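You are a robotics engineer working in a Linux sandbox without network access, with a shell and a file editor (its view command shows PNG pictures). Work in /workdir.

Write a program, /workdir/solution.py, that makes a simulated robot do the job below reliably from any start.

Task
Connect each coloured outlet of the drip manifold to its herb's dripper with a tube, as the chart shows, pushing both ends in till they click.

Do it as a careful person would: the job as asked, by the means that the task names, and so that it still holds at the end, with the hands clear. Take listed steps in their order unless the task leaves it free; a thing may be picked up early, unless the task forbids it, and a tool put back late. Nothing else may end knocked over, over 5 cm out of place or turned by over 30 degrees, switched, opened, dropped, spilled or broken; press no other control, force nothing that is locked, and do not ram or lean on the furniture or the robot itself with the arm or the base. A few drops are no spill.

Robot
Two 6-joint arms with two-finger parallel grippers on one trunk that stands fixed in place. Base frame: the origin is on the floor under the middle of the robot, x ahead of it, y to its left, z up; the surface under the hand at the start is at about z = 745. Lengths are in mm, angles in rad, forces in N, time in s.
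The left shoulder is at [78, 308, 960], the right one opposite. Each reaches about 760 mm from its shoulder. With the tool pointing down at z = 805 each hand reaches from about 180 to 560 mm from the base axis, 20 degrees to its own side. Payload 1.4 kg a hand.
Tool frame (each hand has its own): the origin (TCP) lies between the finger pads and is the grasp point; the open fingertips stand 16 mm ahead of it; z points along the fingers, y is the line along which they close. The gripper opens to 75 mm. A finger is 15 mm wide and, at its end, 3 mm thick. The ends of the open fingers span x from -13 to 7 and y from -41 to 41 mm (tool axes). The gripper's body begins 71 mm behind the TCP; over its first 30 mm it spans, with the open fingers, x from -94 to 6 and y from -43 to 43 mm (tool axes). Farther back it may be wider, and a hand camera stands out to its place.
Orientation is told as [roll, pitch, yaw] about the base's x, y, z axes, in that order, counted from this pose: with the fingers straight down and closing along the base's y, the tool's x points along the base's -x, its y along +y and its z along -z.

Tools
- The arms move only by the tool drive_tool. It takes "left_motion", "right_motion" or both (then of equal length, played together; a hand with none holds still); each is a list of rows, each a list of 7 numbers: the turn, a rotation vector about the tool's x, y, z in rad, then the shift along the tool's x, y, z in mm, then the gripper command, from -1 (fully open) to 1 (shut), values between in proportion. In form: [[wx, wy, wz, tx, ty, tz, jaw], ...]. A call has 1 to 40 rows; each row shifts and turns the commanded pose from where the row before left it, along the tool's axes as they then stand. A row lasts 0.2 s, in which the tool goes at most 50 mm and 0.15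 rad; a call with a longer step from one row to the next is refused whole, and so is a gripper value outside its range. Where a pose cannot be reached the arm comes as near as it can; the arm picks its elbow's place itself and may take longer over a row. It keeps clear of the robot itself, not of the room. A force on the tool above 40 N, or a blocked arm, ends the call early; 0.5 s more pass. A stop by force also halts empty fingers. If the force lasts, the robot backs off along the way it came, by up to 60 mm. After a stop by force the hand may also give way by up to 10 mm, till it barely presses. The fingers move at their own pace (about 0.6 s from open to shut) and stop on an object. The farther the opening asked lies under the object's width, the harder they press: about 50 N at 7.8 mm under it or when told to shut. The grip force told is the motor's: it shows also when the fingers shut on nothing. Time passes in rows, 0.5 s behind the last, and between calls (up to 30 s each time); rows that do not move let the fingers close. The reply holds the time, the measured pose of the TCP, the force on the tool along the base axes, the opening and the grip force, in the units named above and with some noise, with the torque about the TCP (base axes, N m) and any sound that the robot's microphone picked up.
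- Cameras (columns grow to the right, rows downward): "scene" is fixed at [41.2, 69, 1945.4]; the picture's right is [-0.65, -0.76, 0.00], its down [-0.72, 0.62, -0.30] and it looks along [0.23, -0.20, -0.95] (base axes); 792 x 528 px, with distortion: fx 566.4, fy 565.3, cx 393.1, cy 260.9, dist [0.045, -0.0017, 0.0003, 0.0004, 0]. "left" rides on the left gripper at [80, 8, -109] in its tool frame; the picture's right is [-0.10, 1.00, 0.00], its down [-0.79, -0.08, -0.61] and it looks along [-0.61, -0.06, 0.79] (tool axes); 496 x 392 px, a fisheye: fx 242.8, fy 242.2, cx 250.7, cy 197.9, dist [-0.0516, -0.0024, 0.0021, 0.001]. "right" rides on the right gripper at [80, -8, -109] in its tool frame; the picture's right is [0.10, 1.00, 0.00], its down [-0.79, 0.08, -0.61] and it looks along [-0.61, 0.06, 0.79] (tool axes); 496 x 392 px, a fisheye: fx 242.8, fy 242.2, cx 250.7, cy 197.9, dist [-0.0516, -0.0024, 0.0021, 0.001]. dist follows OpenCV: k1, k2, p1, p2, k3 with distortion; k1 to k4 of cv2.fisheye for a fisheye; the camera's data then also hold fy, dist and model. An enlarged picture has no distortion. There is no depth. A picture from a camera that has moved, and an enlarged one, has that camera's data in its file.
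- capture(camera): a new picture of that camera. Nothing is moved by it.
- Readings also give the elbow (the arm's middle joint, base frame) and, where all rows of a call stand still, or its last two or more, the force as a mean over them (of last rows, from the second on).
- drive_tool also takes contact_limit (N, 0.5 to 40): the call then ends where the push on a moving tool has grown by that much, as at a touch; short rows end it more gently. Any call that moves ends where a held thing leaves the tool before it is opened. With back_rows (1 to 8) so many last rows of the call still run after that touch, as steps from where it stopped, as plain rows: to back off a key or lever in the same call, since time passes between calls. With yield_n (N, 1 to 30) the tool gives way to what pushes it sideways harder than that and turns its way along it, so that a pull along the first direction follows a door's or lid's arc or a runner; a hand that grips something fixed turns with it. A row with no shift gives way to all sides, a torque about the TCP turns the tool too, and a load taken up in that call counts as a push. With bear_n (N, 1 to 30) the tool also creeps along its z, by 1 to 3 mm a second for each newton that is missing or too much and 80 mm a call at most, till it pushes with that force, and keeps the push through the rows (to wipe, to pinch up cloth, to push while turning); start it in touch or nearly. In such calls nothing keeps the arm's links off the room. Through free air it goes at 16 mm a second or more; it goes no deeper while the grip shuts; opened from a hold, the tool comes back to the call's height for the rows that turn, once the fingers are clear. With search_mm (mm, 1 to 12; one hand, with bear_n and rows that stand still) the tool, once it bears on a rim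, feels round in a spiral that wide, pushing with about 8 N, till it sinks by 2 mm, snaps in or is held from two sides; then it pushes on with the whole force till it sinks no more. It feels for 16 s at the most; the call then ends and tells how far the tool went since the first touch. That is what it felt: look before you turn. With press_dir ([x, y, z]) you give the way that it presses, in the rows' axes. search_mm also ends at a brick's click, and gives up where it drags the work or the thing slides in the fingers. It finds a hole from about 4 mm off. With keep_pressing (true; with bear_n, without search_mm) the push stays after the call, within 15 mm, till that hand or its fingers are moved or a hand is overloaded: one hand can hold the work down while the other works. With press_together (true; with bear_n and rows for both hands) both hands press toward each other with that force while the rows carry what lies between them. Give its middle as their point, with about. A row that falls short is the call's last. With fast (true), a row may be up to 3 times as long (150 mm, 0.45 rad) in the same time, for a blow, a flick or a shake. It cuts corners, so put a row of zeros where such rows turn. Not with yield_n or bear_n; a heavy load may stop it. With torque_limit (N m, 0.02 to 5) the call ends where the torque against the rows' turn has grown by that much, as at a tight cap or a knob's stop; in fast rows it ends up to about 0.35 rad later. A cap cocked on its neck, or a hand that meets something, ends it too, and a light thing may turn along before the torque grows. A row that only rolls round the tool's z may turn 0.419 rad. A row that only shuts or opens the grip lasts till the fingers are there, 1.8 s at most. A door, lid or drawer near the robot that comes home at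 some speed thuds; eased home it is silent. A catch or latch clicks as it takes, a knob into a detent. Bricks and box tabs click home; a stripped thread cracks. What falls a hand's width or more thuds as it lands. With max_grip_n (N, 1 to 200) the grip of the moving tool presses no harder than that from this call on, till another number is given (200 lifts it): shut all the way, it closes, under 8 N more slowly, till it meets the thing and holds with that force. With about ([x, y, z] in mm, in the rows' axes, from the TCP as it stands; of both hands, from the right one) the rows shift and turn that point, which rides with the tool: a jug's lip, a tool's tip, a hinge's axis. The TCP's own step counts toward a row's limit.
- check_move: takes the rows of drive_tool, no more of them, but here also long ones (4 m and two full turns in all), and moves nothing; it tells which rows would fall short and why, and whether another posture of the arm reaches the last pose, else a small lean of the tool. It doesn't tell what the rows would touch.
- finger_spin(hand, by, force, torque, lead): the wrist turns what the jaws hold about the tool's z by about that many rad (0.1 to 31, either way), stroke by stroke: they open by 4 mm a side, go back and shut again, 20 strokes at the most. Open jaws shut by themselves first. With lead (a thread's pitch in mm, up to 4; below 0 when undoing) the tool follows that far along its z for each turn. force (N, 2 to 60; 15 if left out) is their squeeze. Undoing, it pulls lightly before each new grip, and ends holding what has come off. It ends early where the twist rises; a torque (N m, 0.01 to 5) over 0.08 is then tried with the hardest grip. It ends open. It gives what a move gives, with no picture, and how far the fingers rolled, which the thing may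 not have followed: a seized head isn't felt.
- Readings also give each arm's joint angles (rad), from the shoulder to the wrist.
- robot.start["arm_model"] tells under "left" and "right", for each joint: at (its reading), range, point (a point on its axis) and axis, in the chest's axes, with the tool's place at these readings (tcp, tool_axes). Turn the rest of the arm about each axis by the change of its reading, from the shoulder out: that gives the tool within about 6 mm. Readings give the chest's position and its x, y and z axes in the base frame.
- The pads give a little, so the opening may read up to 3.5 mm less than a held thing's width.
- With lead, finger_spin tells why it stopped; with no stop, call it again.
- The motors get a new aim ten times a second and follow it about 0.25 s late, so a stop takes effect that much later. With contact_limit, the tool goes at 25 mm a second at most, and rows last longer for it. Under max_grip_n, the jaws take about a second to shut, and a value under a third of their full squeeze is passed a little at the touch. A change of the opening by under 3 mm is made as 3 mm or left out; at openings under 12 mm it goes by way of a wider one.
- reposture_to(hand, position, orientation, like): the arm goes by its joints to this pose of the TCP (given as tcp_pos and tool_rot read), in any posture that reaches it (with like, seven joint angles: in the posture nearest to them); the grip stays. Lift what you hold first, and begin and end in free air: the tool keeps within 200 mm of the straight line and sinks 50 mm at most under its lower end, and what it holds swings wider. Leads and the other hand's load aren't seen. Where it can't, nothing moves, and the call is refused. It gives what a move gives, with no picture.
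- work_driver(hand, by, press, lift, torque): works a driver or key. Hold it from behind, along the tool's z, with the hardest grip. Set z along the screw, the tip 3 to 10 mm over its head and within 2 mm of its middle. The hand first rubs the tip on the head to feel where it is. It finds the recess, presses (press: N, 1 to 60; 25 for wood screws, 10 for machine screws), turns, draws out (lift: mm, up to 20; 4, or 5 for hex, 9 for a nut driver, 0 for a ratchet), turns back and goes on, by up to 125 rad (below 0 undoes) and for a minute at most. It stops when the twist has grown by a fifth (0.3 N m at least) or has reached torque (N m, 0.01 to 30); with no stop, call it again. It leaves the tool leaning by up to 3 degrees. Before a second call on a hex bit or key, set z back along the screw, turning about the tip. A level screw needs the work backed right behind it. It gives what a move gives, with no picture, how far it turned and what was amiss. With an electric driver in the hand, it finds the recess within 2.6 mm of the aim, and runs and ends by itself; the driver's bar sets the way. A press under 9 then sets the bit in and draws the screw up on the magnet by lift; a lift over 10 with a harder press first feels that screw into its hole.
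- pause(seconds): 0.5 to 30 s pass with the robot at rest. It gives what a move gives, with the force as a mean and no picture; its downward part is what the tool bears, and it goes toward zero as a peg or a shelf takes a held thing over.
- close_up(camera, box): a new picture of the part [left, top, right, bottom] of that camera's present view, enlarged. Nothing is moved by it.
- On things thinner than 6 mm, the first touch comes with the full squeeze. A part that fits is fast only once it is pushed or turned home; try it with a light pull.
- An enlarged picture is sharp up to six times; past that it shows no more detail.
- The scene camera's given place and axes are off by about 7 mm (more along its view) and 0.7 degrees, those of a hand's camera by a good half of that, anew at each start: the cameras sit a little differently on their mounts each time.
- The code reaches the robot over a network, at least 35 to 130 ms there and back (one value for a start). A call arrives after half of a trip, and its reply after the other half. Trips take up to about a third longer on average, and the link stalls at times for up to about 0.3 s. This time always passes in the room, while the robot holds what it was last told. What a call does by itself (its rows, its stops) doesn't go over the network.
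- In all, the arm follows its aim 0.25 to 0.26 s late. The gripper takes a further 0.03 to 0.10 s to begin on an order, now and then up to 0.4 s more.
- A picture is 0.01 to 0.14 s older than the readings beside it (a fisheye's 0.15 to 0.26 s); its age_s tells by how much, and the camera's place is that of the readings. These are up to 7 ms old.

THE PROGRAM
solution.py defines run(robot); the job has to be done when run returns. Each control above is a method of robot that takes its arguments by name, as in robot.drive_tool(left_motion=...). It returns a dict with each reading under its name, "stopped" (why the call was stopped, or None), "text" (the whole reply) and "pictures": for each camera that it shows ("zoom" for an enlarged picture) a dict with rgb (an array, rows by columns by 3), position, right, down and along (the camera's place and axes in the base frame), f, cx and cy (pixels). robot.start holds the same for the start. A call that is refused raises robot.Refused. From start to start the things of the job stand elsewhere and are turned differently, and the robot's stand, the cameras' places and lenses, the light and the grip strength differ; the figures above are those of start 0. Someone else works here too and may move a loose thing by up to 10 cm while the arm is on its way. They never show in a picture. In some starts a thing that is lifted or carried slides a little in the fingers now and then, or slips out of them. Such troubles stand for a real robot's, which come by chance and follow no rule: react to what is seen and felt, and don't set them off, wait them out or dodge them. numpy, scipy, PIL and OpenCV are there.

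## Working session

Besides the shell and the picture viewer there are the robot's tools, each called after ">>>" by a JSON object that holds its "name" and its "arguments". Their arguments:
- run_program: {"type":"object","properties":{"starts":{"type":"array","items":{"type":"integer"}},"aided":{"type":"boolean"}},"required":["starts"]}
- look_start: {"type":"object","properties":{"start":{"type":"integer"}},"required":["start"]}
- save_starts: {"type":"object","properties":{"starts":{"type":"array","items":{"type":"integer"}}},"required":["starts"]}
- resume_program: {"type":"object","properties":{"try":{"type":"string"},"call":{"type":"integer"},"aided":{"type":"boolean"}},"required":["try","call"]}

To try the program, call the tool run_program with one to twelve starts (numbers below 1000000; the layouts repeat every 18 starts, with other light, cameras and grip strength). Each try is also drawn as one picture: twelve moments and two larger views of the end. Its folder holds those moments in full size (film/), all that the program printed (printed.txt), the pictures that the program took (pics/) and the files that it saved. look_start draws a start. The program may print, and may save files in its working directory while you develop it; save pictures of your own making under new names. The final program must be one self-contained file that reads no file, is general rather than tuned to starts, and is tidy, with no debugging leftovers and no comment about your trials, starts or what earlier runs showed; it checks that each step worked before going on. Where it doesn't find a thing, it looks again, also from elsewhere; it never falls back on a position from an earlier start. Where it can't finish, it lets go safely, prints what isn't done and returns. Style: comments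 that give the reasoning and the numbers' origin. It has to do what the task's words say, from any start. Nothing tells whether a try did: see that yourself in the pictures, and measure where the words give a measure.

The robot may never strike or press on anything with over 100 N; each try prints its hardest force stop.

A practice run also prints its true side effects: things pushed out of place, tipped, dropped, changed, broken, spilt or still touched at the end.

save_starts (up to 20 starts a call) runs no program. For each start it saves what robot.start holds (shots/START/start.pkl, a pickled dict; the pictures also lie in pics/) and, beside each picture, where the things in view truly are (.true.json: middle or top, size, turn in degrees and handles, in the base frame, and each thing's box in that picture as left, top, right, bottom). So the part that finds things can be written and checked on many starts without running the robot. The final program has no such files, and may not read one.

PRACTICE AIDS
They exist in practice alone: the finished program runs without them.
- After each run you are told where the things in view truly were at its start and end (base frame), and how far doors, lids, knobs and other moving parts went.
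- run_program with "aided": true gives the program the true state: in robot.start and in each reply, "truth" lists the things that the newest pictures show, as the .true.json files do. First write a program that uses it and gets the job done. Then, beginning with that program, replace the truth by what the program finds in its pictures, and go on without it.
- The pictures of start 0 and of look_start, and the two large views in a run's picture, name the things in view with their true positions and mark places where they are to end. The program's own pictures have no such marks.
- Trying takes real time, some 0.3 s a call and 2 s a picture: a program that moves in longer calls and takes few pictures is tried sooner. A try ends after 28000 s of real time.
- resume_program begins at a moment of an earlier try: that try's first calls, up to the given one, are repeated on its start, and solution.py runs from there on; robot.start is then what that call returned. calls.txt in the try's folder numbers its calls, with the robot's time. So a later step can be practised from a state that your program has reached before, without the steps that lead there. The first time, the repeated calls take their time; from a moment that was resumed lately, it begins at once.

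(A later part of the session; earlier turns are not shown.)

```bash
cd /workdir; cat src/f_arm.py; cat src/z_dbg.py; cat t13.py; cat t70.py; cat res.py
```

```text
# ---------------------------------------------------------------- calibration

class Calibration:
    """Kalman filter for where the rig stands and for what each arm's readings miss.

    The readings come from the motors, so each joint has an unknown offset, the shoulder sags with reach, and the
    camera sits a little off its mount. Every picture of the rig tells the camera's true pose and so improves these.
    """
    PER_ARM = 13

    def __init__(self, rig):
        self.state = np.r_[rig.t, azimuth_of(rig.R[:, 0]), np.zeros(2 * self.PER_ARM)]
        # Doubts as the data sheet gives them: scene camera about 20 mm at the table, tool 2 to 6 degrees over six
        # joints, camera mount 4 mm and 0.4 degrees.
        arm = np.r_[[1.6 * DEG] * 6, [3.5] * 3, [0.4 * DEG] * 3, 0.15 * DEG]
        self.cover = np.diag(np.r_[15, 15, 1, 1.5 * DEG, arm, arm] ** 2)

    def own(self, hand):
        first = 4 + self.PER_ARM * HANDS.index(hand)
        return np.arange(first, first + self.PER_ARM)

    def rig(self, state=None):
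        state = self.state if state is None else state
        return Pose(state[:3], rot(UP * state[3]))

    def offsets(self, hand, q, state=None):
        own = (self.state if state is None else state)[self.own(hand)]
        reach = UPPER_ARM * np.sin(q[1]) + FOREARM * np.sin(q[1] + q[2])
        return own[:6] + np.eye(6)[1] * (own[12] + 0.1 * DEG) * (reach - 300) / 100

    def camera(self, arm, q, state=None):
        own = (self.state if state is None else state)[self.own(arm.hand)]
        tool = Pose(*arm.kin.pose(q + self.offsets(arm.hand, q, state)))
        return tool @ arm.mount.nudged(own[6:12], arm.mount.t)

    def mismatch(self, arm, q, seen, state):
        """The nudge about the camera that takes its modelled pose in the rig's frame to the seen one."""
        model = self.rig(state).inverse() @ self.camera(arm, q, state)
        return np.r_[seen.t - model.t, rotvec(seen.R @ model.R.T)]

    def rates(self, arm, q, seen, state):
        now, rates = self.mismatch(arm, q, seen, state), np.zeros((6, len(state)))
        for i in np.r_[0:4, self.own(arm.hand)]:
            rates[:, i] = (now - self.mismatch(arm, q, seen, state + 1e-4 * np.eye(len(state))[i])) / 1e-4
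        return now, rates

    def doubt(self, arm):
        """How far off (mm, degrees) the camera's present pose relative to the rig may be."""
        _, rates = self.rates(arm, arm.q, self.rig().inverse() @ self.camera(arm, arm.q), self.state)
        variance = np.diag(rates @ self.cover @ rates.T)
        return np.sqrt(variance[:3].max()) + 1.5, np.sqrt(variance[3:].max()) / DEG + 0.4

    def learn(self, arm, seen, information):
        """Takes in one sighting of the camera's pose in the rig's frame; an implausible one is refused."""
        # Play in the gears leaves about 1 mm and 0.25 degrees that no offset explains.
        noise = np.linalg.inv(spread(1., 0.25)) + np.linalg.inv(information + spread(30, 10))
        state = self.state
        for _ in range(3):
            miss, rates = self.rates(arm, arm.q, seen, state)
            miss = miss + rates @ (state - self.state)
            weight = np.linalg.inv(rates @ self.cover @ rates.T + noise)
            gain = self.cover @ rates.T @ weight
            state = self.state + gain @ miss
        if miss @ weight @ miss > 40:
            return False
        self.state, self.cover = state, self.cover - gain @ rates @ self.cover
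        return True


# ---------------------------------------------------------------- moving an arm

# Both measured from command against reading: how far friction holds a joint behind its command, and the torque
# (N mm) that a joint gives for each radian by which the command leads it.
FRICTION_LAG = np.array([0.1, 0.25, 0.22, 0.18, 0.2, 0.14]) * DEG
STIFFNESS = np.array([80., 80., 80., 12., 10., 10.]) * 1000
JAW_OPEN, JAW_SHUT = -1., 1.
PARKED = np.array([-1.45, -0.25, 1.75, 1.45, np.pi / 2, 0.])      # folded, hand high, turned out to its own side
FINGER_FRONT, FINGER_TIP = 5., 16.5          # the fingers' side toward the camera (x) and their ends (z)


class Trouble(Exception):
    """A step did not work; the caller decides whether to try again."""


def jaw_for(opening):
    return 1 - 2 * opening / 75


def finger_thickness(z):
    return np.interp(z, [-55, -42, -10, 16], [27, 24, 10, 3])


class Arm:
    """One arm and its camera. Poses given to it and told by it are true ones, by the calibration."""

    def __init__(self, robot, hand):
        self.robot, self.hand, self.kin = robot, hand, Kinematics(robot.start, hand)
        self.calibration, self.jaw, self.droop, self.clicks, self.pops = None, JAW_OPEN, np.zeros(6), 0, 0
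        self.take_readings(robot.start)
        self.aim, self.aim_known = self.read, True
        self.lens = View(robot.start['pictures'][hand])
        self.mount = self.read.inverse() @ Pose(self.lens.position, self.lens.axes)

    def take_readings(self, reply):
        tool = Rotation.from_euler('xyz', reply[self.hand + '_tool_rot']).as_matrix() @ tool_axes(0.)
        self.read = Pose(reply[self.hand + '_tcp_pos'], tool)
        q = self.kin.joints(self.read.t, self.read.R)
        self.q = np.array(reply[self.hand + '_joint angles'])[JOINTS] if q is None else q
        self.width, self.force = reply[self.hand + '_gripper_width'], np.array(reply[self.hand + '_wrist_force'])
        self.clicks += any(sound in str(reply.get('heard', '')) for sound in ('snap', 'click'))
        self.pops += 'pop' in str(reply.get('heard', ''))

    @property
    def pose(self):
        return Pose(*self.kin.pose(self.q + self.calibration.offsets(self.hand, self.q)))

    def joints_for(self, pose):
        """The readings at which the tool truly has this pose, or None."""
        q = self.kin.joints(pose.t, pose.R)
        return None if q is None else q - self.calibration.offsets(self.hand, q)

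    def margin(self, pose):
        q = self.joints_for(pose)
        return -1. if q is None else self.kin.margin(q)

    def bracing(self, q, force, at):
        """How far each joint's command has to lead so that the point at (tool axes) pushes with this force.

        The wrist is several times softer than the shoulder, so a command that merely lies deeper would push askew.
        """
        tcp, R, points, axes = self.kin.chain(q)
        return (axes * np.cross(tcp + R @ at - points, force)).sum(1) / STIFFNESS

    def give(self, direction, at):
        """How many mm the point at gives way for each newton in this direction."""
        return float(self.bracing(self.q, direction, at) ** 2 @ STIFFNESS)

    def rows(self, path):
        steps = [a.inverse() @ b for a, b in zip([self.aim] + path, path)]
        return [[float(x) for x in (*rotvec(s.R), *s.t, self.jaw)] for s in steps]

    def drive(self, path, **options):
        """Runs through these commanded poses, or raises Trouble if the arm is stopped or falls short.

        The rows are steps, so the robot's commanded pose has to be kept track of. After a stop it goes on from where
        the tool is; after falling short, it does so in position or in turn, whichever was missed.
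        """
        for first in range(0, len(path), 40):
            part = path[first:first + 40]
            try:
                reply = self.robot.drive_tool(**{self.hand + '_motion': self.rows(part)}, **options)
            except self.robot.Refused as refusal:
                raise Trouble(f'a move was refused: {refusal}')
            self.take_readings(reply)
            self.aim, short = part[-1], re.search(r'short by ([\d.]+) mm', reply['text'])
            if reply['stopped'] or (short and float(short[1]) > 0):
                self.aim, self.aim_known = self.read, False
                raise Trouble(reply['stopped'] or 'the arm fell short')
            if short:
                self.aim, self.aim_known = Pose(self.aim.t, self.read.R), False

    def path_through(self, stations, speed):
        """Commanded poses, at most speed mm apart, with the joints turning evenly from one station to the next."""
        first, path = self.kin.joints(self.aim.t, self.aim.R), []
        first = self.q if first is None else first
        for last in stations:
            at = lambda s: Pose(*self.kin.pose(first + s * (last - first)))
            probe = [at(s) for s in np.linspace(0, 1, 9)]
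            steps = [a.inverse() @ b for a, b in zip(probe, probe[1:])]
            count = int(8.4 * max(max(norm(s.t) / speed, norm(rotvec(s.R)) / 0.14) for s in steps)) + 1
            path += [at(s) for s in np.arange(1, count + 1) / count]
            first = last
        return path + path[-1:]      # the last row lets the arm come to rest

    def move(self, *poses, speed=45., force=None, at=None, free=True):
        """Goes through these poses to the last, where it pushes with force, if that is given.

        Each joint is led by its friction lag. After a move through free air, what it still missed corrects the droop;
        only in part, since every move also has a random error of about 0.8 mm.
        """
        targets = [self.joints_for(pose) for pose in poses]
        if targets[-1] is None or self.kin.margin(targets[-1]) < -0.08:
            raise Trouble('a pose is out of reach')
        targets = [q for q in targets if q is not None]
        way = targets[-1] - ([self.q] + targets)[-2]
        lead = np.sign(way) * FRICTION_LAG * (np.abs(way) > 0.06 * DEG)
        if force is not None:
            lead = lead + self.bracing(targets[-1], force, at)
        commands = [self.within_limits(q) for q in targets[:-1] + [targets[-1] + lead]]
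        self.drive(self.path_through(commands, speed))
        if free and force is None and self.aim_known:
            droop = self.droop + np.clip(0.4 * (targets[-1] - self.q), -0.6 * DEG, 0.6 * DEG)
            self.droop = np.clip(droop, -DEG, DEG)      # more than that is an error in the tracked command
            self.aim = Pose(*self.kin.pose(commands[-1] - droop + self.droop))
        elif free and force is None:
            self.aim, self.aim_known = Pose(*self.kin.pose(self.q + lead + self.droop)), True

    def stir(self, pose, forces, at):
        """Stays in this pose, in touch with something, while the point at pushes with one force after the other."""
        q = self.joints_for(pose)
        self.drive(self.path_through([self.within_limits(q + self.bracing(q, force, at)) for force in forces], 8.))

    def within_limits(self, q):
        return np.clip(q + self.droop, self.kin.low + 0.005, self.kin.high - 0.005)

    def settle(self, pose, within, speed=20.):
        for _ in range(3):
            self.move(pose, speed=speed)
            if norm(self.pose.t - pose.t) < within:
                break

    def grip(self, jaw, **options):
        self.jaw = jaw
        self.drive([self.aim], **options)

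    def true_view(self, picture):
        view = View(picture)
        told = Pose(*self.kin.pose(self.q)) @ self.mount
        true = self.calibration.camera(self, self.q) @ told.inverse() @ Pose(view.position, view.axes)
        view.position, view.axes = true.t, true.R
        return view

    def look(self):
        return self.true_view(self.robot.capture(camera=self.hand)['pictures'][self.hand])

    def look_closely(self, points, border):
        """An enlarged picture of these points with border mm around them."""
        camera = self.calibration.camera(self, self.q)
        self.lens.position, self.lens.axes = camera.t, camera.R
        box = self.lens.box_around(points, border)
        return self.true_view(self.robot.close_up(camera=self.hand, box=box)['pictures']['zoom'])

    def sight_rig(self, view):
        """Finds the rig in this picture and learns from it. Returns the rig's pose in the picture's frame, or None."""
        found = locate_rig(view, self.calibration.rig(), *self.calibration.doubt(self), hidden=self.hides())
        if found is None:
            return None
        rig, _, information = found
        seen = rig.inverse() @ Pose(view.position, view.axes)
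        if not self.calibration.learn(self, seen, information):
            return None
        camera = self.calibration.camera(self, self.q)
        view.position, view.axes = camera.t, camera.R
        return camera @ seen.inverse()

    def hides(self):
        """A test of which points this hand's own fingers or body hide from its camera."""
        to_tool, half = self.pose.inverse(), self.width / 2

        def hidden(view, points):
            eye = to_tool(view.position)
            rays = to_tool(points) - eye
            share = (FINGER_FRONT - eye[0]) / np.minimum(rays[..., 0], -1e-6)      # where a ray passes the fingers
            y, z = np.abs(eye[1] + share * rays[..., 1]), eye[2] + share * rays[..., 2]
            return (z < -55) | ((z < FINGER_TIP) & (y > half - 0.5) & (y < half + finger_thickness(z)))
        return hidden

import pickle, time as _time
np.set_printoptions(precision=1, suppress=True, linewidth=200)
LOG = []; NOTES = []; TEXT = []; SNAPS = {}
import builtins
def print(*a): TEXT.append(' '.join(map(str, a)))
def say(*a):
    print(*a)
    if any(k in str(a[0]) for k in ('TROUBLE','AGAIN','RELAY','MOVE','recover','END','POP','READ')): builtins.print(*a)
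class Enough(Exception): pass
class Spy:
    def __init__(s, robot, pics=False):
        s._r = robot; s.start = robot.start; s.Refused = robot.Refused; s._pics = pics; s.truth = []; s.n = 0; s.t = 0; s.box = None; s.grip = None; s.troubles = 0; s.job = None
        LOG.append(('start', {}, dict(robot.start)))
    def __getattr__(s, name):
        def f(**k):
            if s.job is not None: SNAPS[s.n] = pickle.dumps(snap(s.job))
            r = getattr(s._r, name)(**k); s.n += 1; s.t = r.get('time', s.t)
            if 'truth' in r: s.truth = r['truth']
            if 'left_gripper_force' in r: s.grip = (r['left_gripper_force'], r['right_gripper_force'])
            LOG.append((name, k, {a: b for a, b in r.items() if s._pics or a != 'pictures'}))
            odd = [f'{a}={b}' for a, b in r.items() if (a == 'stopped' and b) or not (a.startswith(('left_', 'right_', 'chest')) or a in ('stopped', 'text', 'pictures', 'time', 'truth') or 'allow a turn' in a)]
            odd = [o for o in odd if not o.startswith(('taken', 'stopped in row', 'stops so far')) and 'times; it has' not in o]
            if odd and name != 'check_move': print('     #', s.n, str(odd)[:260])
            return r
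        return f
    def film(s):
        if s.box: note('scene', View(s.close_up(camera='scene', box=s.box)['pictures']['zoom']))
    def hanging(s, arm):
        if not s.truth: return
        s.capture(camera='scene'); R=tool_axes(azimuth_of(-arm.pose.R[:,0]))
        print('  hanging', [((np.array(t['centre'])-arm.pose.t)@R*[-1,1,-1]).round().tolist()+[t['centre'][2]] for t in s.truth if 'conn' in t['name'] and 60<norm((np.array(t['centre'])-arm.pose.t)[:2])<260 and abs(t['centre'][2]-752)>1.5 and t['centre'][2] not in (807,855)])
    def trouble(s):
        s.troubles += 1
        if s.troubles > MAX_TROUBLES: raise Enough()
    def near(s, p):
        c = [t for t in s.truth if 'conn' in t['name']]
        if not c: return None
        t = min(c, key=lambda t: norm(np.array(t['centre']) - p)); return t['centre'], t.get('yaw'), t.get('tilt')
def note(tag, view, **k):
    d = dict(view.__dict__); d.pop('soft'); d['rgb'] = cv2.imencode('.png', view.rgb)[1]
    NOTES.append((tag, len(LOG) - 1, d, {a: ((b.t, b.R) if isinstance(b, Pose) else [(c.t, c.R) for c in b] if a == 'conns' else b) for a, b in k.items()}))
def save_log():
    open('dbg.txt', 'w').write('\n'.join(TEXT))
    pickle.dump(LOG, open('log.pkl', 'wb')); pickle.dump(NOTES, open('notes.pkl', 'wb')); pickle.dump(SNAPS, open('snaps.pkl', 'wb'))

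def plain(x):
    if isinstance(x, Pose): return ('#Pose', x.t, x.R)
    if isinstance(x, Stand): return ('#Stand', *x)
    if isinstance(x, Arm): return ('#Arm', x.hand)
    if isinstance(x, list): return [plain(a) for a in x]
    if isinstance(x, dict): return {k: plain(a) for k, a in x.items()}
    return x
def unplain(x, J):
    if isinstance(x, tuple) and x and isinstance(x[0], str) and x[0][0] == '#':
        return Pose(*x[1:]) if x[0] == '#Pose' else Stand(*x[1:]) if x[0] == '#Stand' else J.arms[HANDS.index(x[1])]
    if isinstance(x, list): return [unplain(a, J) for a in x]
    if isinstance(x, dict): return {k: unplain(a, J) for k, a in x.items()}
    return x
def snap(J):
    own = lambda o, *but: plain({k: v for k, v in o.__dict__.items() if k not in but})
    if J.room is None: return None
    return dict(job=own(J, 'robot', 'arms', 'room', 'reading'), arms=[own(a, 'robot', 'kin', 'lens', 'calibration') for a in J.arms],
                room=own(J.room, 'calibration'), cal=own(J.room.calibration), box=J.robot.box, n=J.robot.n)
def restore(robot, start, S):
    for p in start['pictures'].values(): p['rgb'] = np.zeros(p['rgb'], np.uint8)
    robot.start = start; J = Job(robot); J.room = Room(Calibration(Pose(0 * UP)))
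    J.__dict__.update(unplain(S['job'], J)); J.room.__dict__.update(unplain(S['room'], J)); J.room.calibration.__dict__.update(S['cal'])
    for a, d in zip(J.arms, S['arms']): a.__dict__.update(unplain(d, J)); a.calibration = J.room.calibration
    robot.box = S['box']; robot.n = S['n']; robot.job = J; LOG[:] = [('start', {}, {})] * (S['n'] + 1)
    return J

def watch(J, arm, top):
    was = J.held; n = len(TEXT); t = J.see_both(arm, J.stand.socket, top, [was, was.nudged(np.r_[0, 0, 0, 0, -12 * DEG, 0], PINCH)]); del TEXT[n:]
    h = J.held; d = slant_of(h) - slant_of(was); Q = np.array([[np.cos(d), np.sin(d)], [-np.sin(d), np.cos(d)]])
    c = np.linalg.solve(np.eye(2) - Q, h.t[::2] - Q @ was.t[::2]) if abs(d) > 0.02 else np.zeros(2)
    print(f'       -> slant {slant_of(h) / DEG:.1f} lat {h.z[1] / DEG:.1f} over {overhang_of(h):.1f} offset {offset_of(h):.1f} centre', c, 'tip', tool_axes(J.stand.yaw).T @ ((arm.pose @ h)(TIP) - t) * [-1, 1, -1], f'lean {lean_of(arm.pose.R) / DEG:.1f}', J.robot.near(arm.pose.t))
Job.watch = watch
exec(open('/workdir/dev.py').read())
from multiprocessing import Pool
class R: pass
RIG=[(284,-194),(284,-154),(338,-2),(328,-200),(328,-196),(268,-190),(379,48),(280,-248),(328,2),(282,-128),(326,0),(230,-104),(330,4),(329,98),(230,-172),(334,-10),(282,-142),(274,-154)]
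M=[1,0,4,2,3,6,5]
ORDER=list(map(int,sys.argv[1]))
def one(s):
    r=R(); r.start=start(s); arms=[Arm(r,h) for h in HANDS]; cal=Calibration(Pose([*RIG[s],745])); room=Room(cal,None,[(o,7+d) for o,d in enumerate(M)]); t=time.time()
    for a in arms: a.calibration=cal
    out=f'{s} {RIG[s]}'; tot=[]
    d=lambda a:f'{wrap(a)/DEG:.0f}'
    for o in ORDER:
        pair=(o,7+M[o]); LC={f:landing_costs(room.changed([f]),arms,f,sum(pair)-f) for f in pair}
        stands=sum([starting_stands(room,f,LC[f]) for f in pair],[]); 
        P={a:(best_plugging(room,a,with_laying_reach(room,a,stands)),best_pivoting(room,a,loose_stations(room,a),76*DEG,PUSH_SLANT)) for a in arms}
        a=min(arms,key=lambda a:P[a][0][0]+P[a][1][0]); (c,st,sl),(cp,sp,lean)=P[a]; other=max(v[0][0]+v[1][0] for v in P.values()); tot.append(c+cp)
        if st is None or sp is None: out+=f'\n   {o}: none'
        else:
            f=st.socket; sec=sum(pair)-f; r2=room.changed([f]); L=st.azimuth+0.35*wrap(st.yaw-st.azimuth); e=landing(room,f,L)
            a2=min(arms,key=lambda a:min(best_grasp(r2,a,e)[0],7)+finishing_cost(r2,a,f,sec)); c2,s2,sl2=best_plugging(r2,a2,tethered_stands(r2,f,sec)); c3,s3,_=best_pivoting(r2,a2,tethered_stations(r2,f),GRASP_SLANT,PUSH_SLANT)
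            out+=f'\n   {o}: {c+cp:.1f} ({other:.1f}) {a.hand[0]} piv {sp.socket} y{d(sp.yaw)} a{d(sp.azimuth)} [{cp:.1f}] plug {f} y{d(st.yaw)} a{d(st.azimuth)} s{d(sl)} [{best_plugging(room,a,[(0,st)])[0]:.1f}] -> {a2.hand[0]} L{d(L)} g{best_grasp(r2,a2,e)[0]:.1f}'
            if s2 and s3: out+=f' piv {s3.socket} y{d(s3.yaw)} [{c3:.1f}] plug {sec} y{d(s2.yaw)} s{d(sl2)} [{c2:.1f}] need {tube_needed(room,f,sec,s2.yaw):.0f}'
        room=room.changed(pair)
    return out+f'  t={time.time()-t:.0f}' if os.environ.get('V') else f'{s} '+' '.join(f'{x:4.1f}' for x in tot)+f' = {sum(tot):.1f}'
with Pool(2) as P:
    for o in P.map(one,list(map(int,sys.argv[2:])),1): print(o)
exec(open('/workdir/dev.py').read())
class R: pass
RIG=[(284,-194),(284,-154),(338,-2),(328,-200),(328,-196),(268,-190),(379,48),(280,-248),(328,2),(282,-128),(326,0),(230,-104),(330,4),(329,98),(230,-172),(334,-10),(282,-142),(274,-154)]
M=[1,0,4,2,3,6,5]
for s in map(int,sys.argv[1:]):
    r=R(); r.start=start(s); arms=[Arm(r,h) for h in HANDS]; cal=Calibration(Pose([*RIG[s],745])); room=Room(cal,None,[(o,7+d) for o,d in enumerate(M)])
    for a in arms: a.calibration=cal
    Y=np.arange(-170,171,10)
    f=lambda c:'.' if c>=9.5 else str(int(round(c)))
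    print('layout',s,'yaw -170..170; plug L | plug R | pivot L | pivot R')
    for k in range(14):
        print(f'{k:2d}',' | '.join([''.join(f(best_plugging(room,a,[(0,Stand(k,y*DEG,0))])[0]) for y in Y) for a in arms]+[''.join(f(best_pivoting(room,a,[(0,Stand(k,y*DEG,0))],72*DEG,PUSH_SLANT)[0]) for y in Y) for a in arms]))
# python res.py RUN:START CALL body.py  -> solution.py that resumes with the job's state as J
exec(open('/workdir/dev.py').read()); exec(open('/workdir/src/z_dbg.py').read())
import base64, zlib, copy
r,N,body=sys.argv[1],int(sys.argv[2]),sys.argv[3]
cache=f'/workdir/v/snap_{r}_{N}.pkl'
if os.path.exists(cache): st,S=pickle.load(open(cache,'rb'))
else:
    L=log(r); st=L[0][2]
    if os.path.exists(rundir(r)+'/snaps.pkl'):
        S=pickle.loads(pickle.load(open(rundir(r)+'/snaps.pkl','rb'))[N])
        if not st: st=start(int(rundir(r).split('start')[1].split('_')[0]))
    else:
        class R: pass
        rb=R(); rb.start=st; rb.n=N; J=Job(rb); NT={n:(t,v,k) for t,n,v,k in notes(r,lambda x:x[1]<=N and x[0] in('survey','zone','rig','both'),raw=True)}
        first=[v for v in NT.values() if v[2].get('rig')][0][2]['rig']; J.room=Room(Calibration(Pose([*first.t[:2],TABLE]))); lags={a:[] for a in J.arms}
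        for a in J.arms: a.calibration=J.room.calibration
        for n in range(1,N+1):
            name,k,rep=L[n]
            for a in J.arms:
                if a.hand+'_motion' in k:
                    J.working=a; a.take_readings(rep)
                    for row in k[a.hand+'_motion']: a.aim=a.aim@Pose(row[3:6],rot(np.array(row[:3]))); a.jaw=row[6]
                    sh=re.search(r'short by ([\d.]+) mm', rep['text'])
                    if rep['stopped'] or (sh and float(sh[1])>0): a.aim=a.read
                    elif sh: a.aim=Pose(a.aim.t,a.read.R)
                    elif norm(a.force)<2.5: lags[a].append(a.kin.joints(a.aim.t,a.aim.R)-a.q)
            if n in NT and NT[n][2].get('rig'):
                t,d,kk=NT[n]; a=J.working
                if t=='both': J.held=kk['tool'].inverse()@kk['conn']; continue
                v=mkview(d); f=locate_rig(v,kk['rig'],2,0.5,None)
                if f: J.room.calibration.learn(a,f[0].inverse()@Pose(v.position,v.axes),f[2])
        for a in J.arms: a.droop=np.median(lags[a][-14:],0); a.clicks=a.pops=0
        rb.box=[k['box'] for name,k,_ in L if name=='close_up' and k['camera']=='scene'][0]
        S=snap(J)
    st={k:v for k,v in st.items() if k!='truth'}; st['pictures']={k:dict(p,rgb=p['rgb'].shape) for k,p in st['pictures'].items()}
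    pickle.dump((st,S),open(cache,'wb'))
blob=base64.b85encode(zlib.compress(pickle.dumps((st,S)))).decode()
src=''.join(open(f).read() for f in sorted(glob.glob('/workdir/src/[a-z]_*.py')))
open('/workdir/solution.py','w').write(src+f'''
MAX_TROUBLES=8
def run(robot):
    import base64, zlib
    robot=Spy(robot); J=restore(robot,*pickle.loads(zlib.decompress(base64.b85decode({blob!r}))))
    try: body(J,J.working,robot)
    except Enough: pass
    finally: save_log()
'''+open(body).read())
```

```bash
cd /workdir; sed -n 1,45p src/d_rig.py; sed -n 1,75p src/e_conn.py; grep -n "^def \|^class " src/e_conn.py src/a_geom.py; cat t71.py
```

```text
# ---------------------------------------------------------------- manifold and planter

# Sizes of the parts, measured in pictures from the hand cameras. The rig's own frame has its origin on the table
# under the middle outlet and x toward the planter.
TABLE = 745.
COUNT = 7
OUTLET_PITCH, OUTLET_TOP = 56., 52.
DRIPPER_PITCH, DRIPPER_TOP, DRIPPER_BACK = 74., 100., 105.
SOCKET_SIZES = [(12.1, 13.8)] * COUNT + [(11.2, 16.2)] * COUNT      # radius and height
SOCKETS = np.array([[0, OUTLET_PITCH * (3 - i), OUTLET_TOP] for i in range(COUNT)] +
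                   [[DRIPPER_BACK, DRIPPER_PITCH * (3 - i), DRIPPER_TOP] for i in range(COUNT)])


def socket_edges(eye, index, n):
    """Points and tangents on the visible edges of an upright socket, all in the rig's frame, and their weights."""
    top, (radius, height) = SOCKETS[index], SOCKET_SIZES[index]
    toward = eye - top
    facing = azimuth_of(toward)
    graze = np.arccos(min(1., radius / np.hypot(toward[0], toward[1])))
    angles = np.r_[(np.arange(n) + 0.5) * 2 * np.pi / n - np.pi, np.linspace(-0.85, 0.85, n // 3) * graze]
    drop = np.r_[np.zeros(n), np.full(n // 3, height)]
    weight = np.r_[np.where(np.abs(angles[:n]) < graze, 0.6, 1.), np.full(n // 3, float(graze > 0.5))]
    sides = max(1, n // 10)
    angles = np.r_[angles, [graze] * sides, [-graze] * sides]
    drop = np.r_[drop, np.tile((np.arange(sides) + 0.5) / sides * height, 2)]
    weight = np.r_[weight, np.full(2 * sides, float(graze > 0.8))]
    out = np.stack([np.cos(facing + angles), np.sin(facing + angles), 0 * angles], 1)
    tangents = np.cross(UP, out)
    tangents[-2 * sides:] = UP
    return top + radius * out - drop[:, None] * UP, tangents, weight


def rig_outline(which, hidden=None):
    def outline(view, pose):
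        eye = pose.inverse()(view.position)
        parts = [socket_edges(eye, i, int(np.clip(20 * view.pixels_per_mm(pose(SOCKETS[i])), 12, 70)))
                 for i in which]
        points, tangents, weights = (np.concatenate(x) for x in zip(*parts))
        points = pose(points)
        return [(points, tangents @ pose.R.T, weights * ~hidden(view, points) if hidden else weights, None)]
    return outline




# ---------------------------------------------------------------- tube connectors

# A connector's own frame has its origin in the middle of the teal body's front face and z along the spigot.
BODY_RADIUS, BODY_STRAIGHT, BODY_LENGTH, TAIL_RADIUS = 6.85, 22.7, 30.7, 4.1
NECK_RADIUS, SPIGOT_RADIUS, SPIGOT_LENGTH, TIP_RADIUS, TUBE_RADIUS = 1.75, 2.15, 10., 1.3, 2.5
TIP, TAIL = np.array([[0, 0, SPIGOT_LENGTH], [0, 0, -BODY_LENGTH]])


def tealness(rgb):
    """0 to 1. Green and blue are about equal and red is well under them; leaves and the outlets fail one or both."""
    r, g, b = rgb[..., 0], rgb[..., 1], rgb[..., 2]
    return np.clip(((np.minimum(g, b) - r - 0.7 * np.abs(g - b)) / (np.maximum(g, b) + 12) - 0.06) / 0.22, 0, 1)


def coolness(rgb):
    """0 to 1, for teal that mirrors warm surroundings too: a hue from 140 to 205 degrees with some saturation."""
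    r, g, b = rgb[..., 0], rgb[..., 1], rgb[..., 2]
    lead = np.minimum(1.3 * (b - r) - 0.3 * (g - r), 2. * (g - r) - (b - r))
    return np.clip((np.minimum(2 * lead, np.maximum(g, b) - r) / (np.maximum(g, b) + 12) - 0.03) / 0.14, 0, 1)


def teal_inside(inner, outer):
    """Gate for the body's edge. Its rim may be just greener than the table, and nearly black between the fingers."""
    green = lambda rgb: (rgb[..., 1] - rgb[..., 0]) / (rgb.max(-1) + 12)
    greener = np.clip((green(inner) - green(outer) - 0.05) / 0.15, 0, 1) * (green(inner) > -0.02)
    shaded = dark_inside(inner, outer) * np.clip((70 - inner.max(-1)) / 25, 0, 1)
    return np.max([np.clip(coolness(inner) / 0.6, 0, 1), 0.8 * greener, 0.8 * shaded], 0) * (1 - 0.9 * tealness(outer))


def dark_inside(inner, outer):
    return np.clip((outer.max(-1) / (inner.max(-1) + 8) - 1.1) / 0.4, 0, 1)


def spigot_inside(inner, outer):
    """Gate for the spigot's edge. It is dark grey, but in full light still lighter than the soil."""
    grey = (np.ptp(inner, axis=-1) < 0.2 * inner.max(-1)) & (inner.max(-1) < 130)
    return np.maximum(dark_inside(inner, outer), 0.7 * grey * (outer.max(-1) < 130))


def rubber_outside(inner, outer):
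    """Gate for where the tube or the spigot joins the body; both are darker than it and have no colour."""
    return np.maximum(np.clip((tealness(inner) - tealness(outer)) / 0.4, 0, 1), dark_inside(outer, inner) * (1 - tealness(outer)))


def is_faceted(back):
    """The body's middle is a prism, a little wider than its round ends and of varying width."""
    return (back > 3.2) & (back < 19.8)


def silhouette(eye, face, axis):
    """Points on the outline of the teal body with their outward normals; face and axis may be stacks of guesses.

    Also gives how far behind the face each point lies.
    """
    face, axis = face[..., None, :], axis[..., None, :]
    ray = unit(face - 12 * axis - eye)
    side = unit(np.cross(ray, axis))
    ahead = np.cross(side, ray)
    slant = (ahead * axis).sum(-1, keepdims=True)
    taper = np.arctan2(BODY_RADIUS - TAIL_RADIUS, BODY_LENGTH - BODY_STRAIGHT)
    cone = np.arccos(np.clip(-np.sin(taper) / slant, -1, 1))
    squash = np.sqrt(np.maximum(1 - slant ** 2, 0.02))
    arc = lambda round_ring: np.arctan2(np.sin(round_ring) * squash, np.cos(round_ring))
    tail = np.arctan2(np.sin(cone), np.cos(cone) * squash)
    along = lambda values: np.reshape(values, (-1, 1)) + 0 * slant
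    share = np.linspace(0.15, 0.85, 4)
    parts = [(arc(along(np.linspace(5, 80, 8) * DEG)), along(np.zeros(8))),
             (along(np.full(10, np.pi / 2)), along(np.linspace(1, BODY_STRAIGHT - 1, 10))),
             (cone + 0 * along(share), along(BODY_STRAIGHT + share * (BODY_LENGTH - BODY_STRAIGHT))),
             (arc(tail + (np.pi - tail) * along([0.1, 0.25])), along([BODY_LENGTH] * 2))]
    angle, back = (np.concatenate(x + x, -2) for x in zip(*parts))
    angle = angle * np.repeat([1., -1.], angle.shape[-2] // 2)[:, None]
    normals = np.cos(angle) * ahead + np.sin(angle) * side
src/e_conn.py:11:def tealness(rgb):
src/e_conn.py:17:def coolness(rgb):
src/e_conn.py:24:def teal_inside(inner, outer):
src/e_conn.py:32:def dark_inside(inner, outer):
src/e_conn.py:36:def spigot_inside(inner, outer):
src/e_conn.py:42:def rubber_outside(inner, outer):
src/e_conn.py:47:def is_faceted(back):
src/e_conn.py:52:def silhouette(eye, face, axis):
src/e_conn.py:81:def connector_outline(hidden=None, with_tip=True):
src/e_conn.py:108:def turned_rightly(view, connector):
src/e_conn.py:116:def tip_fits(view, connector):
src/e_conn.py:123:def teal_match(view, teal, face, axis, margin, hidden=None):
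src/e_conn.py:131:def placed(face, axis):
src/e_conn.py:135:def middle_of(connector):
src/e_conn.py:139:def tilt_of(connector):
src/e_conn.py:143:def resting_height(axis):
src/e_conn.py:150:def tube_behind(view, face, axis):
src/e_conn.py:163:def teal_spots(view):
src/e_conn.py:182:def directions(tilts, step):
src/e_conn.py:186:def cover_of(view, faces, axes, hidden=None):
src/e_conn.py:193:def best_cover(view, middles, axes):
src/e_conn.py:200:def overlap(view, a, b):
src/e_conn.py:206:def connector_on_table(view, spot, tilts=range(20, 91, 10)):
src/e_conn.py:213:def connectors_aloft(view, spot):
src/e_conn.py:222:def is_on_table(connector):
src/e_conn.py:226:def lowered(view, connector):
src/e_conn.py:232:def refine_resting(view, connector, hidden, aloft=False):
src/e_conn.py:244:def fits_in(view, hidden, guesses=()):
src/e_conn.py:260:def distinct(view, fits, known=()):
src/e_conn.py:273:def held_as(slant, overhang=OVERHANG):
src/e_conn.py:279:def slant_of(held):
src/e_conn.py:283:def overhang_of(held):
src/e_conn.py:287:def offset_of(held):
src/e_conn.py:292:def search_held(view, tool, hidden):
src/e_conn.py:303:def fit_held(view, tool, guesses, hidden, with_tip):
src/a_geom.py:19:def unit(v):
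src/a_geom.py:24:def norm(v):
src/a_geom.py:28:def cross(a, b):
src/a_geom.py:33:def rot(v):
src/a_geom.py:41:def rotvec(R):
src/a_geom.py:45:def angle_between(a, b):
src/a_geom.py:49:def turn_onto(a, b):
src/a_geom.py:54:def heading(azimuth):
src/a_geom.py:58:def azimuth_of(v):
src/a_geom.py:62:def wrap(angle):
src/a_geom.py:66:def tool_axes(yaw, lean=0.):
src/a_geom.py:71:def lean_of(R):
src/a_geom.py:82:class Kinematics:
exec(open('/workdir/dev.py').read())
def covered(view,c):
    ray=unit(c.t-view.position); side=unit(cross(ray,c.z)); near=unit((ray@c.z)*c.z-ray)
    A=np.linspace(-55,55,9)*DEG
    P=np.array([[c([0,0,-b])+BODY_RADIUS*(np.sin(a)*side+np.cos(a)*near) for a in A] for b in np.linspace(2,14,5)])
    t=coolness(view.sample(view.project(P)))
    return np.mean(t<0.25), np.mean((t<0.25).any(1))
out=[]
for r in sys.argv[1:]:
    for tag,n,d,k in notes(r,lambda x:x[0] in('held',),raw=True):
        v=mkview(d); s=covered(v,k['conn']); out.append((s[0],s[1],r,n,slant_of(k['tool'].inverse()@k['conn'])/DEG))
out.sort(reverse=True)
print(len(out)); 
for o in out[:32]: print('%.2f %.2f %s %d %.0f'%o)
```

```bash
cd /workdir; OMP_NUM_THREADS=1 python t70.py 11 14 17 7; sed -n 270,323p src/e_conn.py
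```

```text
layout 11 yaw -170..170; plug L | plug R | pivot L | pivot R
 0 ..3.......4432221112234............ | .....................333445......34 | ......2.........2001222............ | ..............22002........22......
 1 .4........443222122345............. | ...............4322222344........4. | ......2.........2001222............ | ............3221002.........2......
 2 43........443233................... | ............4322111222344.......2.. | ......2.........20012.............. | ............2221002.........2......
 3 33......23345...................... | ............4322111223344.......... | ......21........1012............... | ...........22221002.........2......
 4 .3......12......................... | ............4422212223344.......... | ......213.......2112............... | ..........322..1112........22......
 5 ...432233.......................... | ............443222233344........... | ......333.......................... | .........22................13......
 6 ......555.......................... | ............443244444444........... | ................................... | ...................................
 7 ..2100000000000000000000025........ | ...........45..11111000000000001.33 | ...10000000011222122211013......... | ...............22123321100000000...
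 8 .3100000000000000000000025......... | ...........100011000000000000000014 | ..10000000001122212221113.......... | ...........31122212221100000000001.
 9 4100000000000000000000014.......... | .........6200000000000000000000012. | .20000000000112221222112........... | ...........1112221222110000000001..
10 322000000000000111110254........... | ........52100000000000000000000025. | ...000000000122221223.............. | ..........1011222122211000000001...
11 .....422221112..................... | .......42000000000000000000000125.. | ......522222344433................. | .........1001122212221100000001....
12 ................................... | ......3100000000011100000000013.... | .........8888...................... | .......20000112221222110000002.....
13 ................................... | ....42100000000011000000000125..... | ................................... | ......1000001122212221100001.......
layout 14 yaw -170..170; plug L | plug R | pivot L | pivot R
 0 .4........44322222344.............. | ..............53221222344........4. | ......2.........2001223............ | ............2221002.........2......
 1 43.......44433..................... | ............4422111222344.......24. | ......22........20022.............. | ............2221002.........2......
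 2 33......223.5...................... | ............4322111223344.......... | ......21........2112............... | ...........22.21002.........2......
 3 .3......23......................... | ............4322212223344.......... | ......213........112............... | ..........22...1112........22......
 4 ....333234......................... | ............444222443344........... | ......444.......................... | .........23................1.......
 5 .......56.......................... | ............442344443344........... | ................................... | ...................................
 6 ................................... | ...........443444432444............ | ................................... | ...................................
 7 .3100000000000000000000024......... | ...........200011000000000000000013 | ..10000000001122212221113.......... | ...........3.122212221100000000002.
 8 4100000000000000000000014.......... | ..........200000000000000000000002. | .20000000000112221222112........... | ...........1112221222110000000001..
 9 321000000000000011110224........... | .........2100000000000000000000025. | ..2000000000122221222.............. | ..........10112221222110000000013..
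10 .....421111112..................... | .......52100000000000000000000125.. | ......522222334433................. | .........1001122212221100000001....
11 ..........55....................... | ......3100000000001100000000013.... | .........88888..................... | .......20000112221222110000002.....
12 ................................... | ....52100000000011000000000124..... | ................................... | ......1000001122212221100001.......
13 ................................... | ...3100000000000000000000013....... | ................................... | ....20000000112221222110002........
layout 17 yaw -170..170; plug L | plug R | pivot L | pivot R
 0 .100000001111111222332225.......... | ...........223433322211111000111013 | .10000000000000000000003........... | ............1000000000000000000001.
 1 210011000111122334444323........... | ..........412222211111111100011002. | 30000000000000000000001............ | ...........20000000000000000000002.
 2 100111000001224444444325........... | .........4211211111111111110000024. | 10000000000000000000002............ | ..........31000000000000000000001..
 3 2100000000012......5432............ | ........521111111111111111000002... | .10000000000111111111.............. | ..........1000000000000000000001...
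 4 ....32111123....................... | ........21011111111221111100012.... | ....322222223...................... | ........31000000012..1000000002....
 5 .......4444........................ | .......2001221112222211122000...... | ......777666....................... | .......200000001....2000000012.....
 6 ................................... | ......1002221112222111222001....... | ................................... | ......100000001....100000001.......
 7 .5200000000000000000000012......... | ..........4420000000000000000001225 | ..30000000001122212221101.......... | ..............222122221000000002...
 8 .210000000000000000000002.......... | .........6200000000000000000000013. | ..10000000001122212221113.......... | ..........31112221222110000000001..
 9 422300000000000000000.54........... | ........6200000000000000000000012.. | ....00000001123321222.............. | ..........1011222122211000000001...
10 ......422222222223................. | .......52000000000000000000000126.. | ......522223345443................. | .........1001122212221100000001....
11 ................................... | ......4200000000000000000000012.... | ..........8889..................... | .......30000112221222110000001.....
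12 ................................... | .....3100000000000000000000013..... | ................................... | ......20000011222122211000002......
13 ................................... | ....2100000000000000000000025...... | ................................... | .....10000001122212221100013.......
layout 7 yaw -170..170; plug L | plug R | pivot L | pivot R
 0 200000000001122434433224........... | .........5211221111111111100000113. | 20000000000000000000002............ | ...........1000000000000000000001..
 1 100010000001133...43322............ | ........5210111110111111110000113.. | 20000000000001100000013............ | ..........10000000000000000000013..
 2 ...421111112..........5............ | ........210011101111111111000013... | ....111222222222................... | .........1000000000111000000001....
 3 ......44333........................ | .......210011111122211111100024.... | ......655555....................... | ........100000001...2000000002.....
 4 ................................... | ......20001111122221111110002...... | ................................... | ......2000000002...2000000012......
 5 ................................... | ....310001111112211111100013....... | ................................... | .....1000000012..2000000001........
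 6 ................................... | ...300000111111111110000012........ | ................................... | ...31000000001110000000002.........
 7 .210000000000000000000012.......... | .........4100000000000000000000014. | ..2000000000112221222112........... | ..........20112221222110000000002..
 8 54...000000000000001............... | ........4100000000000000000000013.. | .....111111122332223............... | .........20011222122211000000001...
 9 .......3333333333.................. | .......4100000000000000000000013... | .......5444445665.................. | ........20001122212221100000002....
10 ................................... | ......3100000000000000000000014.... | ................................... | .......20000112221222110000002.....
11 ................................... | ....62100000000000000000000025..... | ................................... | ......1000001122212221100001.......
12 ................................... | ...5200000000000000000000012....... | ................................... | ....31000000112221222110001........
13 ................................... | ..4200000000000000000000013........ | ................................... | ...30000000011222122211001.........
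OVERHANG = 16.5                      # from there to the connector's face, so that the face clears the fingertips


def held_as(slant, overhang=OVERHANG):
    """A held connector in tool axes; slant is the angle from the tool's z to the spigot, toward the camera."""
    axis = np.array([np.sin(slant), 0, np.cos(slant)])
    return placed(PINCH + overhang * axis, axis)


def slant_of(held):
    return float(np.arctan2(held.z[0], held.z[2]))


def overhang_of(held):
    return float((held.t - PINCH) @ held.z)


def offset_of(held):
    """How far the connector's axis passes by the middle of the pads, on the side of the fingertips."""
    return float((held.t - PINCH) @ cross(held.z, EY))


def search_held(view, tool, hidden):
    """For each range of slants, the way of sitting between the pads in which the connector covers the teal best."""
    slant, overhang, aside = (x.ravel() for x in np.meshgrid(np.arange(0, 130, 6) * DEG, np.arange(6, 25, 2.), [-3, 0, 3]))
    axes = np.c_[np.sin(slant), 0 * slant, np.cos(slant)]
    faces = PINCH + overhang[:, None] * axes + aside[:, None] * np.cross(EY, axes)
    teal = cv2.GaussianBlur(coolness(view.soft), (0, 0), 0.8 * view.pixels_per_mm(tool.t))
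    merit = teal_match(view, teal, tool(faces), axes @ tool.R.T, 1.5, hidden)
    best = [(merit - (np.abs(slant / DEG - middle) > 10)).argmax() for middle in range(10, 120, 18)]
    return [placed(faces[i], axes[i]) for i in best]


def fit_held(view, tool, guesses, hidden, with_tip):
    """Edge fit of the connector between the pads, from several guesses. Returns it in tool axes, with its fit."""
    axes = np.kron(np.eye(2), tool.R)
    firmness = axes @ spread([2.5, 1., 2.5], [1.5, 12, 1.5]) @ axes.T      # the pads leave it free in their plane only
    outline, scale = connector_outline(hidden, with_tip), view.pixels_per_mm(tool.t)

    def fit(guess, *reaches):
        found, quality, _ = fit_edges([view], outline, tool @ guess, tool(PINCH), firmness,
                                      np.array([*reaches, 0.8, 0.5, 0.35]) * scale)
        merit = quality + 0.1 * turned_rightly(view, found) + 0.15 * with_tip * (tip_fits(view, found) - 1)
        surprise = min(angle_between(found.z, tool.R @ guess.z) for guess in guesses) / 4
        return merit - surprise, quality, tool.inverse() @ found

    best_of = lambda *fits: max(fits, key=lambda fit: fit[0])
    best = best_of(*(fit(guess, 2.5, 1.5) for guess in guesses))
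    if best[1] < 0.6:
        best = best_of(best, *(fit(guess, 2.5, 1.5) for guess in search_held(view, tool, hidden)))
    if best[0] < 0.8:      # the face's two rims lie close together, and the fit may have caught the wrong one
        best = best_of(best, *(fit(best[2].nudged(np.r_[shift * best[2].z, turn * DEG * EY], PINCH), 1.2)
                               for turn in (0, -9, 9) for shift in (0, -2, 2)))
    return best[2], best[1]
```

```bash
cd /workdir; grep -n "TUBE\|E2\|plugged\|AGAIN\|TROUBLE\|MOVE\|RELAY\|REGRASP\|put down\|recover" runs/041_start29/dbg.txt | cut -c1-130 | head -70; echo; grep -n "TUBE\|E2\|plugged\|AGAIN\|TROUBLE\|MOVE\|RELAY\|REGRASP\|put down\|recover" runs/041_start32/dbg.txt | cut -c1-130 | head -70; ls runs/041_start29 runs/041_start29/film | head -30
```

```text
5:TUBE (3, 9) left [7.8 7.4] [-13.7 500.6   6. ] 49 87.2
13:  REGRASP 12.7 60
18:  REGRASP 12.7 68
23:  REGRASP 12.5 77
25:TROUBLE the fingers get no good hold 79
27:TUBE (3, 9) left [7.8 7.4] [-10.8 510.3   6. ] 95 145.4
61:  plugged 9 n=141 t=214.4
63: E2 left 147 landed 222 err -6 tilt 37 askew 11 cost inf
64:RELAY left 8.61615430897871 147
84:  plugged 9 n=181 t=287.9
86: E2 left 187 landed 234 err 0 tilt 50 askew 12 cost inf
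87:RELAY left 9.564405491209602 187
111:  plugged 9 n=224 t=368.3
113: E2 left 236 landed 245 err 4 tilt 16 askew 20 cost 6.1
165:  plugged 3 n=299 t=464.2
166:TUBE (4, 10) left [10.   9.9] [-62.  284.2   5.8] 301 467.2
167:MOVE left 301
174:  put down at [ 50.  370.    5.8] 0 310
177:TUBE (4, 10) left [10.   9.9] [ 53.1 378.8   5.8] 327 510.7
210:  AGAIN the connector does not turn in the fingers 384
240:  AGAIN the connector does not turn in the fingers 431
268:  AGAIN the connector does not turn in the fingers 480
296:  AGAIN the connector does not turn in the fingers 525
297:TROUBLE the connector does not turn in the fingers 526
298:  put down at [ 50.  370.    5.9] 20 529
302:TUBE (4, 10) left [10.5  9.9] [ 61.2 368.8   5. ] 582 880.5
309:  REGRASP 0.0 593
313:  REGRASP 0.0 599
320:  REGRASP 12.5 610
322:TROUBLE the fingers get no good hold 612
324:TUBE (4, 10) left [10.5  9.9] [ 15.1 313.9   5.6] 627 937.4
332:  REGRASP 12.3 637
339:  REGRASP 12.3 649
346:  REGRASP 12.3 659
348:TROUBLE the fingers get no good hold 661
350:TUBE (4, 10) left [10.5  9.9] [ 15.  314.9   5.6] 676 988.6
390:  plugged 10 n=731 t=1078.9
392: E2 left 739 landed 264 err 24 tilt 76 askew 18 cost inf
393:RELAY left 11.646600896447378 739
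400:  AGAIN stopped in row 10 (left hand): the force on the tool passed its limit at 46 N (the readings are from after the stop); 
402:TROUBLE the connector has slid in the fingers 755
403:  put down at [  0.  320.    5.5] 20 758
406:  recover: stopped in row 7 (left hand): the force on the tool passed its limit at 40 N (the readings are from after the stop)
407:  put down at [ 50.  420.    5.5] 0 762
410:  recover: stopped in row 9 (left hand): the force on the tool passed its limit at 43 N (the readings are from after the stop)
411:  put down at [-50.  420.    5.5] -20 766
422:TUBE (3, 9) left [9.4 8.1] [ -0.6 430.9   4.7] 829 1266.6
466:  plugged 9 n=897 t=1365.8
468: E2 left 910 landed 255 err 59 tilt 89 askew -2 cost 7.3
475:  REGRASP 31.7 918
479:  REGRASP 32.5 924
483:  REGRASP 32.7 931
485:TROUBLE the fingers get no good hold 933
487:  recover: stopped in row 5 (left hand): the force on the tool passed its limit at 47 N (the readings are from after the stop)
489:  recover: stopped in row 5 (left hand): the force on the tool passed its limit at 52 N (the readings are from after the stop)
491:  recover: stopped in row 5 (left hand): the held thing left the tool; the commanded pose is now the measured one 940
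493: E2 left 949 landed 255 err 0 tilt 91 askew -4 cost inf
494:MOVE left 949
501:  put down at [ 46.6 294.4   6.4] -75 959
503:TROUBLE stopped in row 28 (left hand): the force on the tool passed its limit at 68 N (the readings are from after the stop); 
504:  put down at [ 46.6 294.4   6.4] -75 963
506:  recover: stopped in row 24 (left hand): the force on the tool passed its limit at 47 N (the readings are from after the stop
507:  put down at [ 46.6 294.4   6.4] -75 967
509:  recover: stopped in row 24 (left hand): the force on the tool passed its limit at 47 N (the readings are from after the stop
510:  put down at [  9.2 280.9   6.4] -65 971
513: E2 left 988 landed 257 err -6 tilt 63 askew -52 cost 5.2
555:  plugged 3 n=1050 t=1572.7
558:TUBE (4, 10) right [10.7  9.9] [ -28.2 -381.7    4.9] 1099 1658.0
566:  REGRASP 12.5 1109
571:  REGRASP 13.1 1118

4:TUBE (3, 9) left [8.7 8.5] [ 19.8 450.7   5.8] 41 72.7
39:  plugged 3 n=92 t=158.4
41: E2 left 99 landed 264 err 11 tilt 73 askew 15 cost inf
42:RELAY left 9.153817829150052 99
66:  plugged 9 n=135 t=233.7
68: E2 left 141 landed 241 err -1 tilt 55 askew 15 cost inf
69:RELAY left 9.81160099457148 141
89:  plugged 9 n=174 t=304.2
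91: E2 left 182 landed 227 err -38 tilt 49 askew -3 cost inf
92:RELAY right 9.751130062036275 182
112:  plugged 9 n=216 t=372.3
114: E2 left 225 landed 234 err 0 tilt 50 askew -4 cost 5.7
158:  plugged 3 n=284 t=463.7
159:TUBE (4, 10) right [14.2 11.3] [ -54.2 -461.5    6. ] 286 466.5
194:  plugged 10 n=338 t=539.5
197: E2 left 351 landed 270 err -2 tilt 90 askew -9 cost inf
198:RELAY right 13.683430783399745 351
205:  AGAIN stopped in row 7 (right hand): the force on the tool passed its limit at 50 N (the readings are from after the stop); 
211:  AGAIN the arm fell short 371
216:  AGAIN stopped in row 8 (right hand): the force on the tool passed its limit at 40 N (the readings are from after the stop); 
221:  AGAIN stopped in row 3 (right hand): the force on the tool passed its limit at 62 N (the readings are from after the stop); 
222:TROUBLE stopped in row 3 (right hand): the force on the tool passed its limit at 62 N (the readings are from after the stop); 
223:  put down at [  50.  -370.     5.7] 0 385
226:  recover: stopped in row 3 (right hand): the force on the tool passed its limit at 49 N (the readings are from after the stop
227:  put down at [   0.  -320.     5.7] -20 389
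230:  recover: stopped in row 4 (right hand): the force on the tool passed its limit at 50 N (the readings are from after the stop
232:  recover: stopped in row 5 (right hand): the arm was blocked; the commanded pose is now the measured one 391
233:  recover: a pose is out of reach 391
234:  recover: a pose is out of reach 391
238:TUBE (4, 10) left [14.6 12.1] [ -5.6 320.6   5.4] 435 665.8
248:  REGRASP 12.6 449
278:  AGAIN the connector has moved in the fingers 497
295:  plugged 10 n=521 t=774.5
298: E2 left 543 landed 258 err 22 tilt 112 askew -8 cost inf
299:RELAY right 13.921923210985671 543
319:  plugged 10 n=574 t=851.0
321: E2 left 582 landed 239 err -2 tilt 59 askew -5 cost inf
322:RELAY right 15.208382971737358 582
332:  AGAIN the connector has moved in the fingers 601
350:  plugged 10 n=625 t=925.1
352: E2 left 634 landed 248 err 5 tilt 32 askew 5 cost inf
353:RELAY right 14.399580199795373 634
355:TROUBLE the fingers get no good hold 639
357: E2 left 650 landed 249 err 0 tilt 32 askew 5 cost inf
358:RELAY right 16.130008290924515 650
379:  plugged 4 n=684 t=1013.1
381: E2 left 697 landed 283 err -8 tilt 86 askew -1 cost inf
382:RELAY right 16.390296597395015 697
406:  plugged 4 n=732 t=1077.6
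408: E2 left 743 landed 276 err -12 tilt 88 askew -5 cost inf
409:RELAY right 17.783209962817498 743
430:  plugged 4 n=778 t=1138.5
432: E2 left 792 landed 267 err -12 tilt 84 askew -5 cost inf
433:RELAY right 18.995044739409558 792
453:  plugged 4 n=825 t=1198.6
455: E2 left 837 landed 261 err -16 tilt 84 askew -5 cost inf
456:RELAY right 19.428080398879462 837
484:  plugged 4 n=872 t=1263.9
486: E2 right 883 landed 165 err 23 tilt 8 askew 147 cost 3.6
489:TROUBLE the connector is not where it was seen 885
492: E2 right 906 landed 263 err -40 tilt 43 askew -23 cost 2.3
495:TROUBLE this connector belongs to another tube 908
498: E2 left 933 landed 201 err 55 tilt 25 askew 1 cost inf
499:RELAY right 18.71765414695875 933
529:  plugged 10 n=976 t=1391.0
531: E2 left 983 landed 227 err -9 tilt 64 askew 2 cost inf
532:RELAY left 18.88395695821589 983
534:TROUBLE the fingers get no good hold 991
536: E2 left 1001 landed 230 err 0 tilt 63 askew -1 cost inf
537:RELAY right 21.785796128371494 1001
runs/041_start29:
calls.txt
dbg.txt
film
film.png
log.pkl
notes.pkl
pics
printed.txt
snaps.pkl
solution.py

runs/041_start29/film:
00_0s.png
01_83s.png
02_145s.png
03_311s.png
04_477s.png
05_807s.png
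06_995s.png
07_1366s.png
08_1682s.png
09_2302s.png
10_2693s.png
11_3103s.png
```

```bash
cd /workdir; cat sn2.py | head -40; python sn2.py 4 380 041:24/865,226 041:32/656,587,548,449,356 041:29/844,745
```

```text
# python sn2.py COLS WIDTH run:start/sel,sel ...
exec(open('/workdir/dev.py').read())
ims=[]
for a in sys.argv[3:]:
    r,_,sel=a.partition('/'); sel=[s for s in sel.split(',') if s]
    def want(nt):
        for s in sel:
            if s.isdigit():
                if nt[1]==int(s): return True
            elif s[0].isdigit() and '-' in s:
                a,b=map(int,s.split('-'))
                if a<=nt[1]<=b: return True
            elif s==nt[0]: return True
        return not sel
    ims+=[show_note(n) for n in notes(r,want)]
mont(ims,'/workdir/v/a.png',int(sys.argv[1]),int(sys.argv[2]))
```

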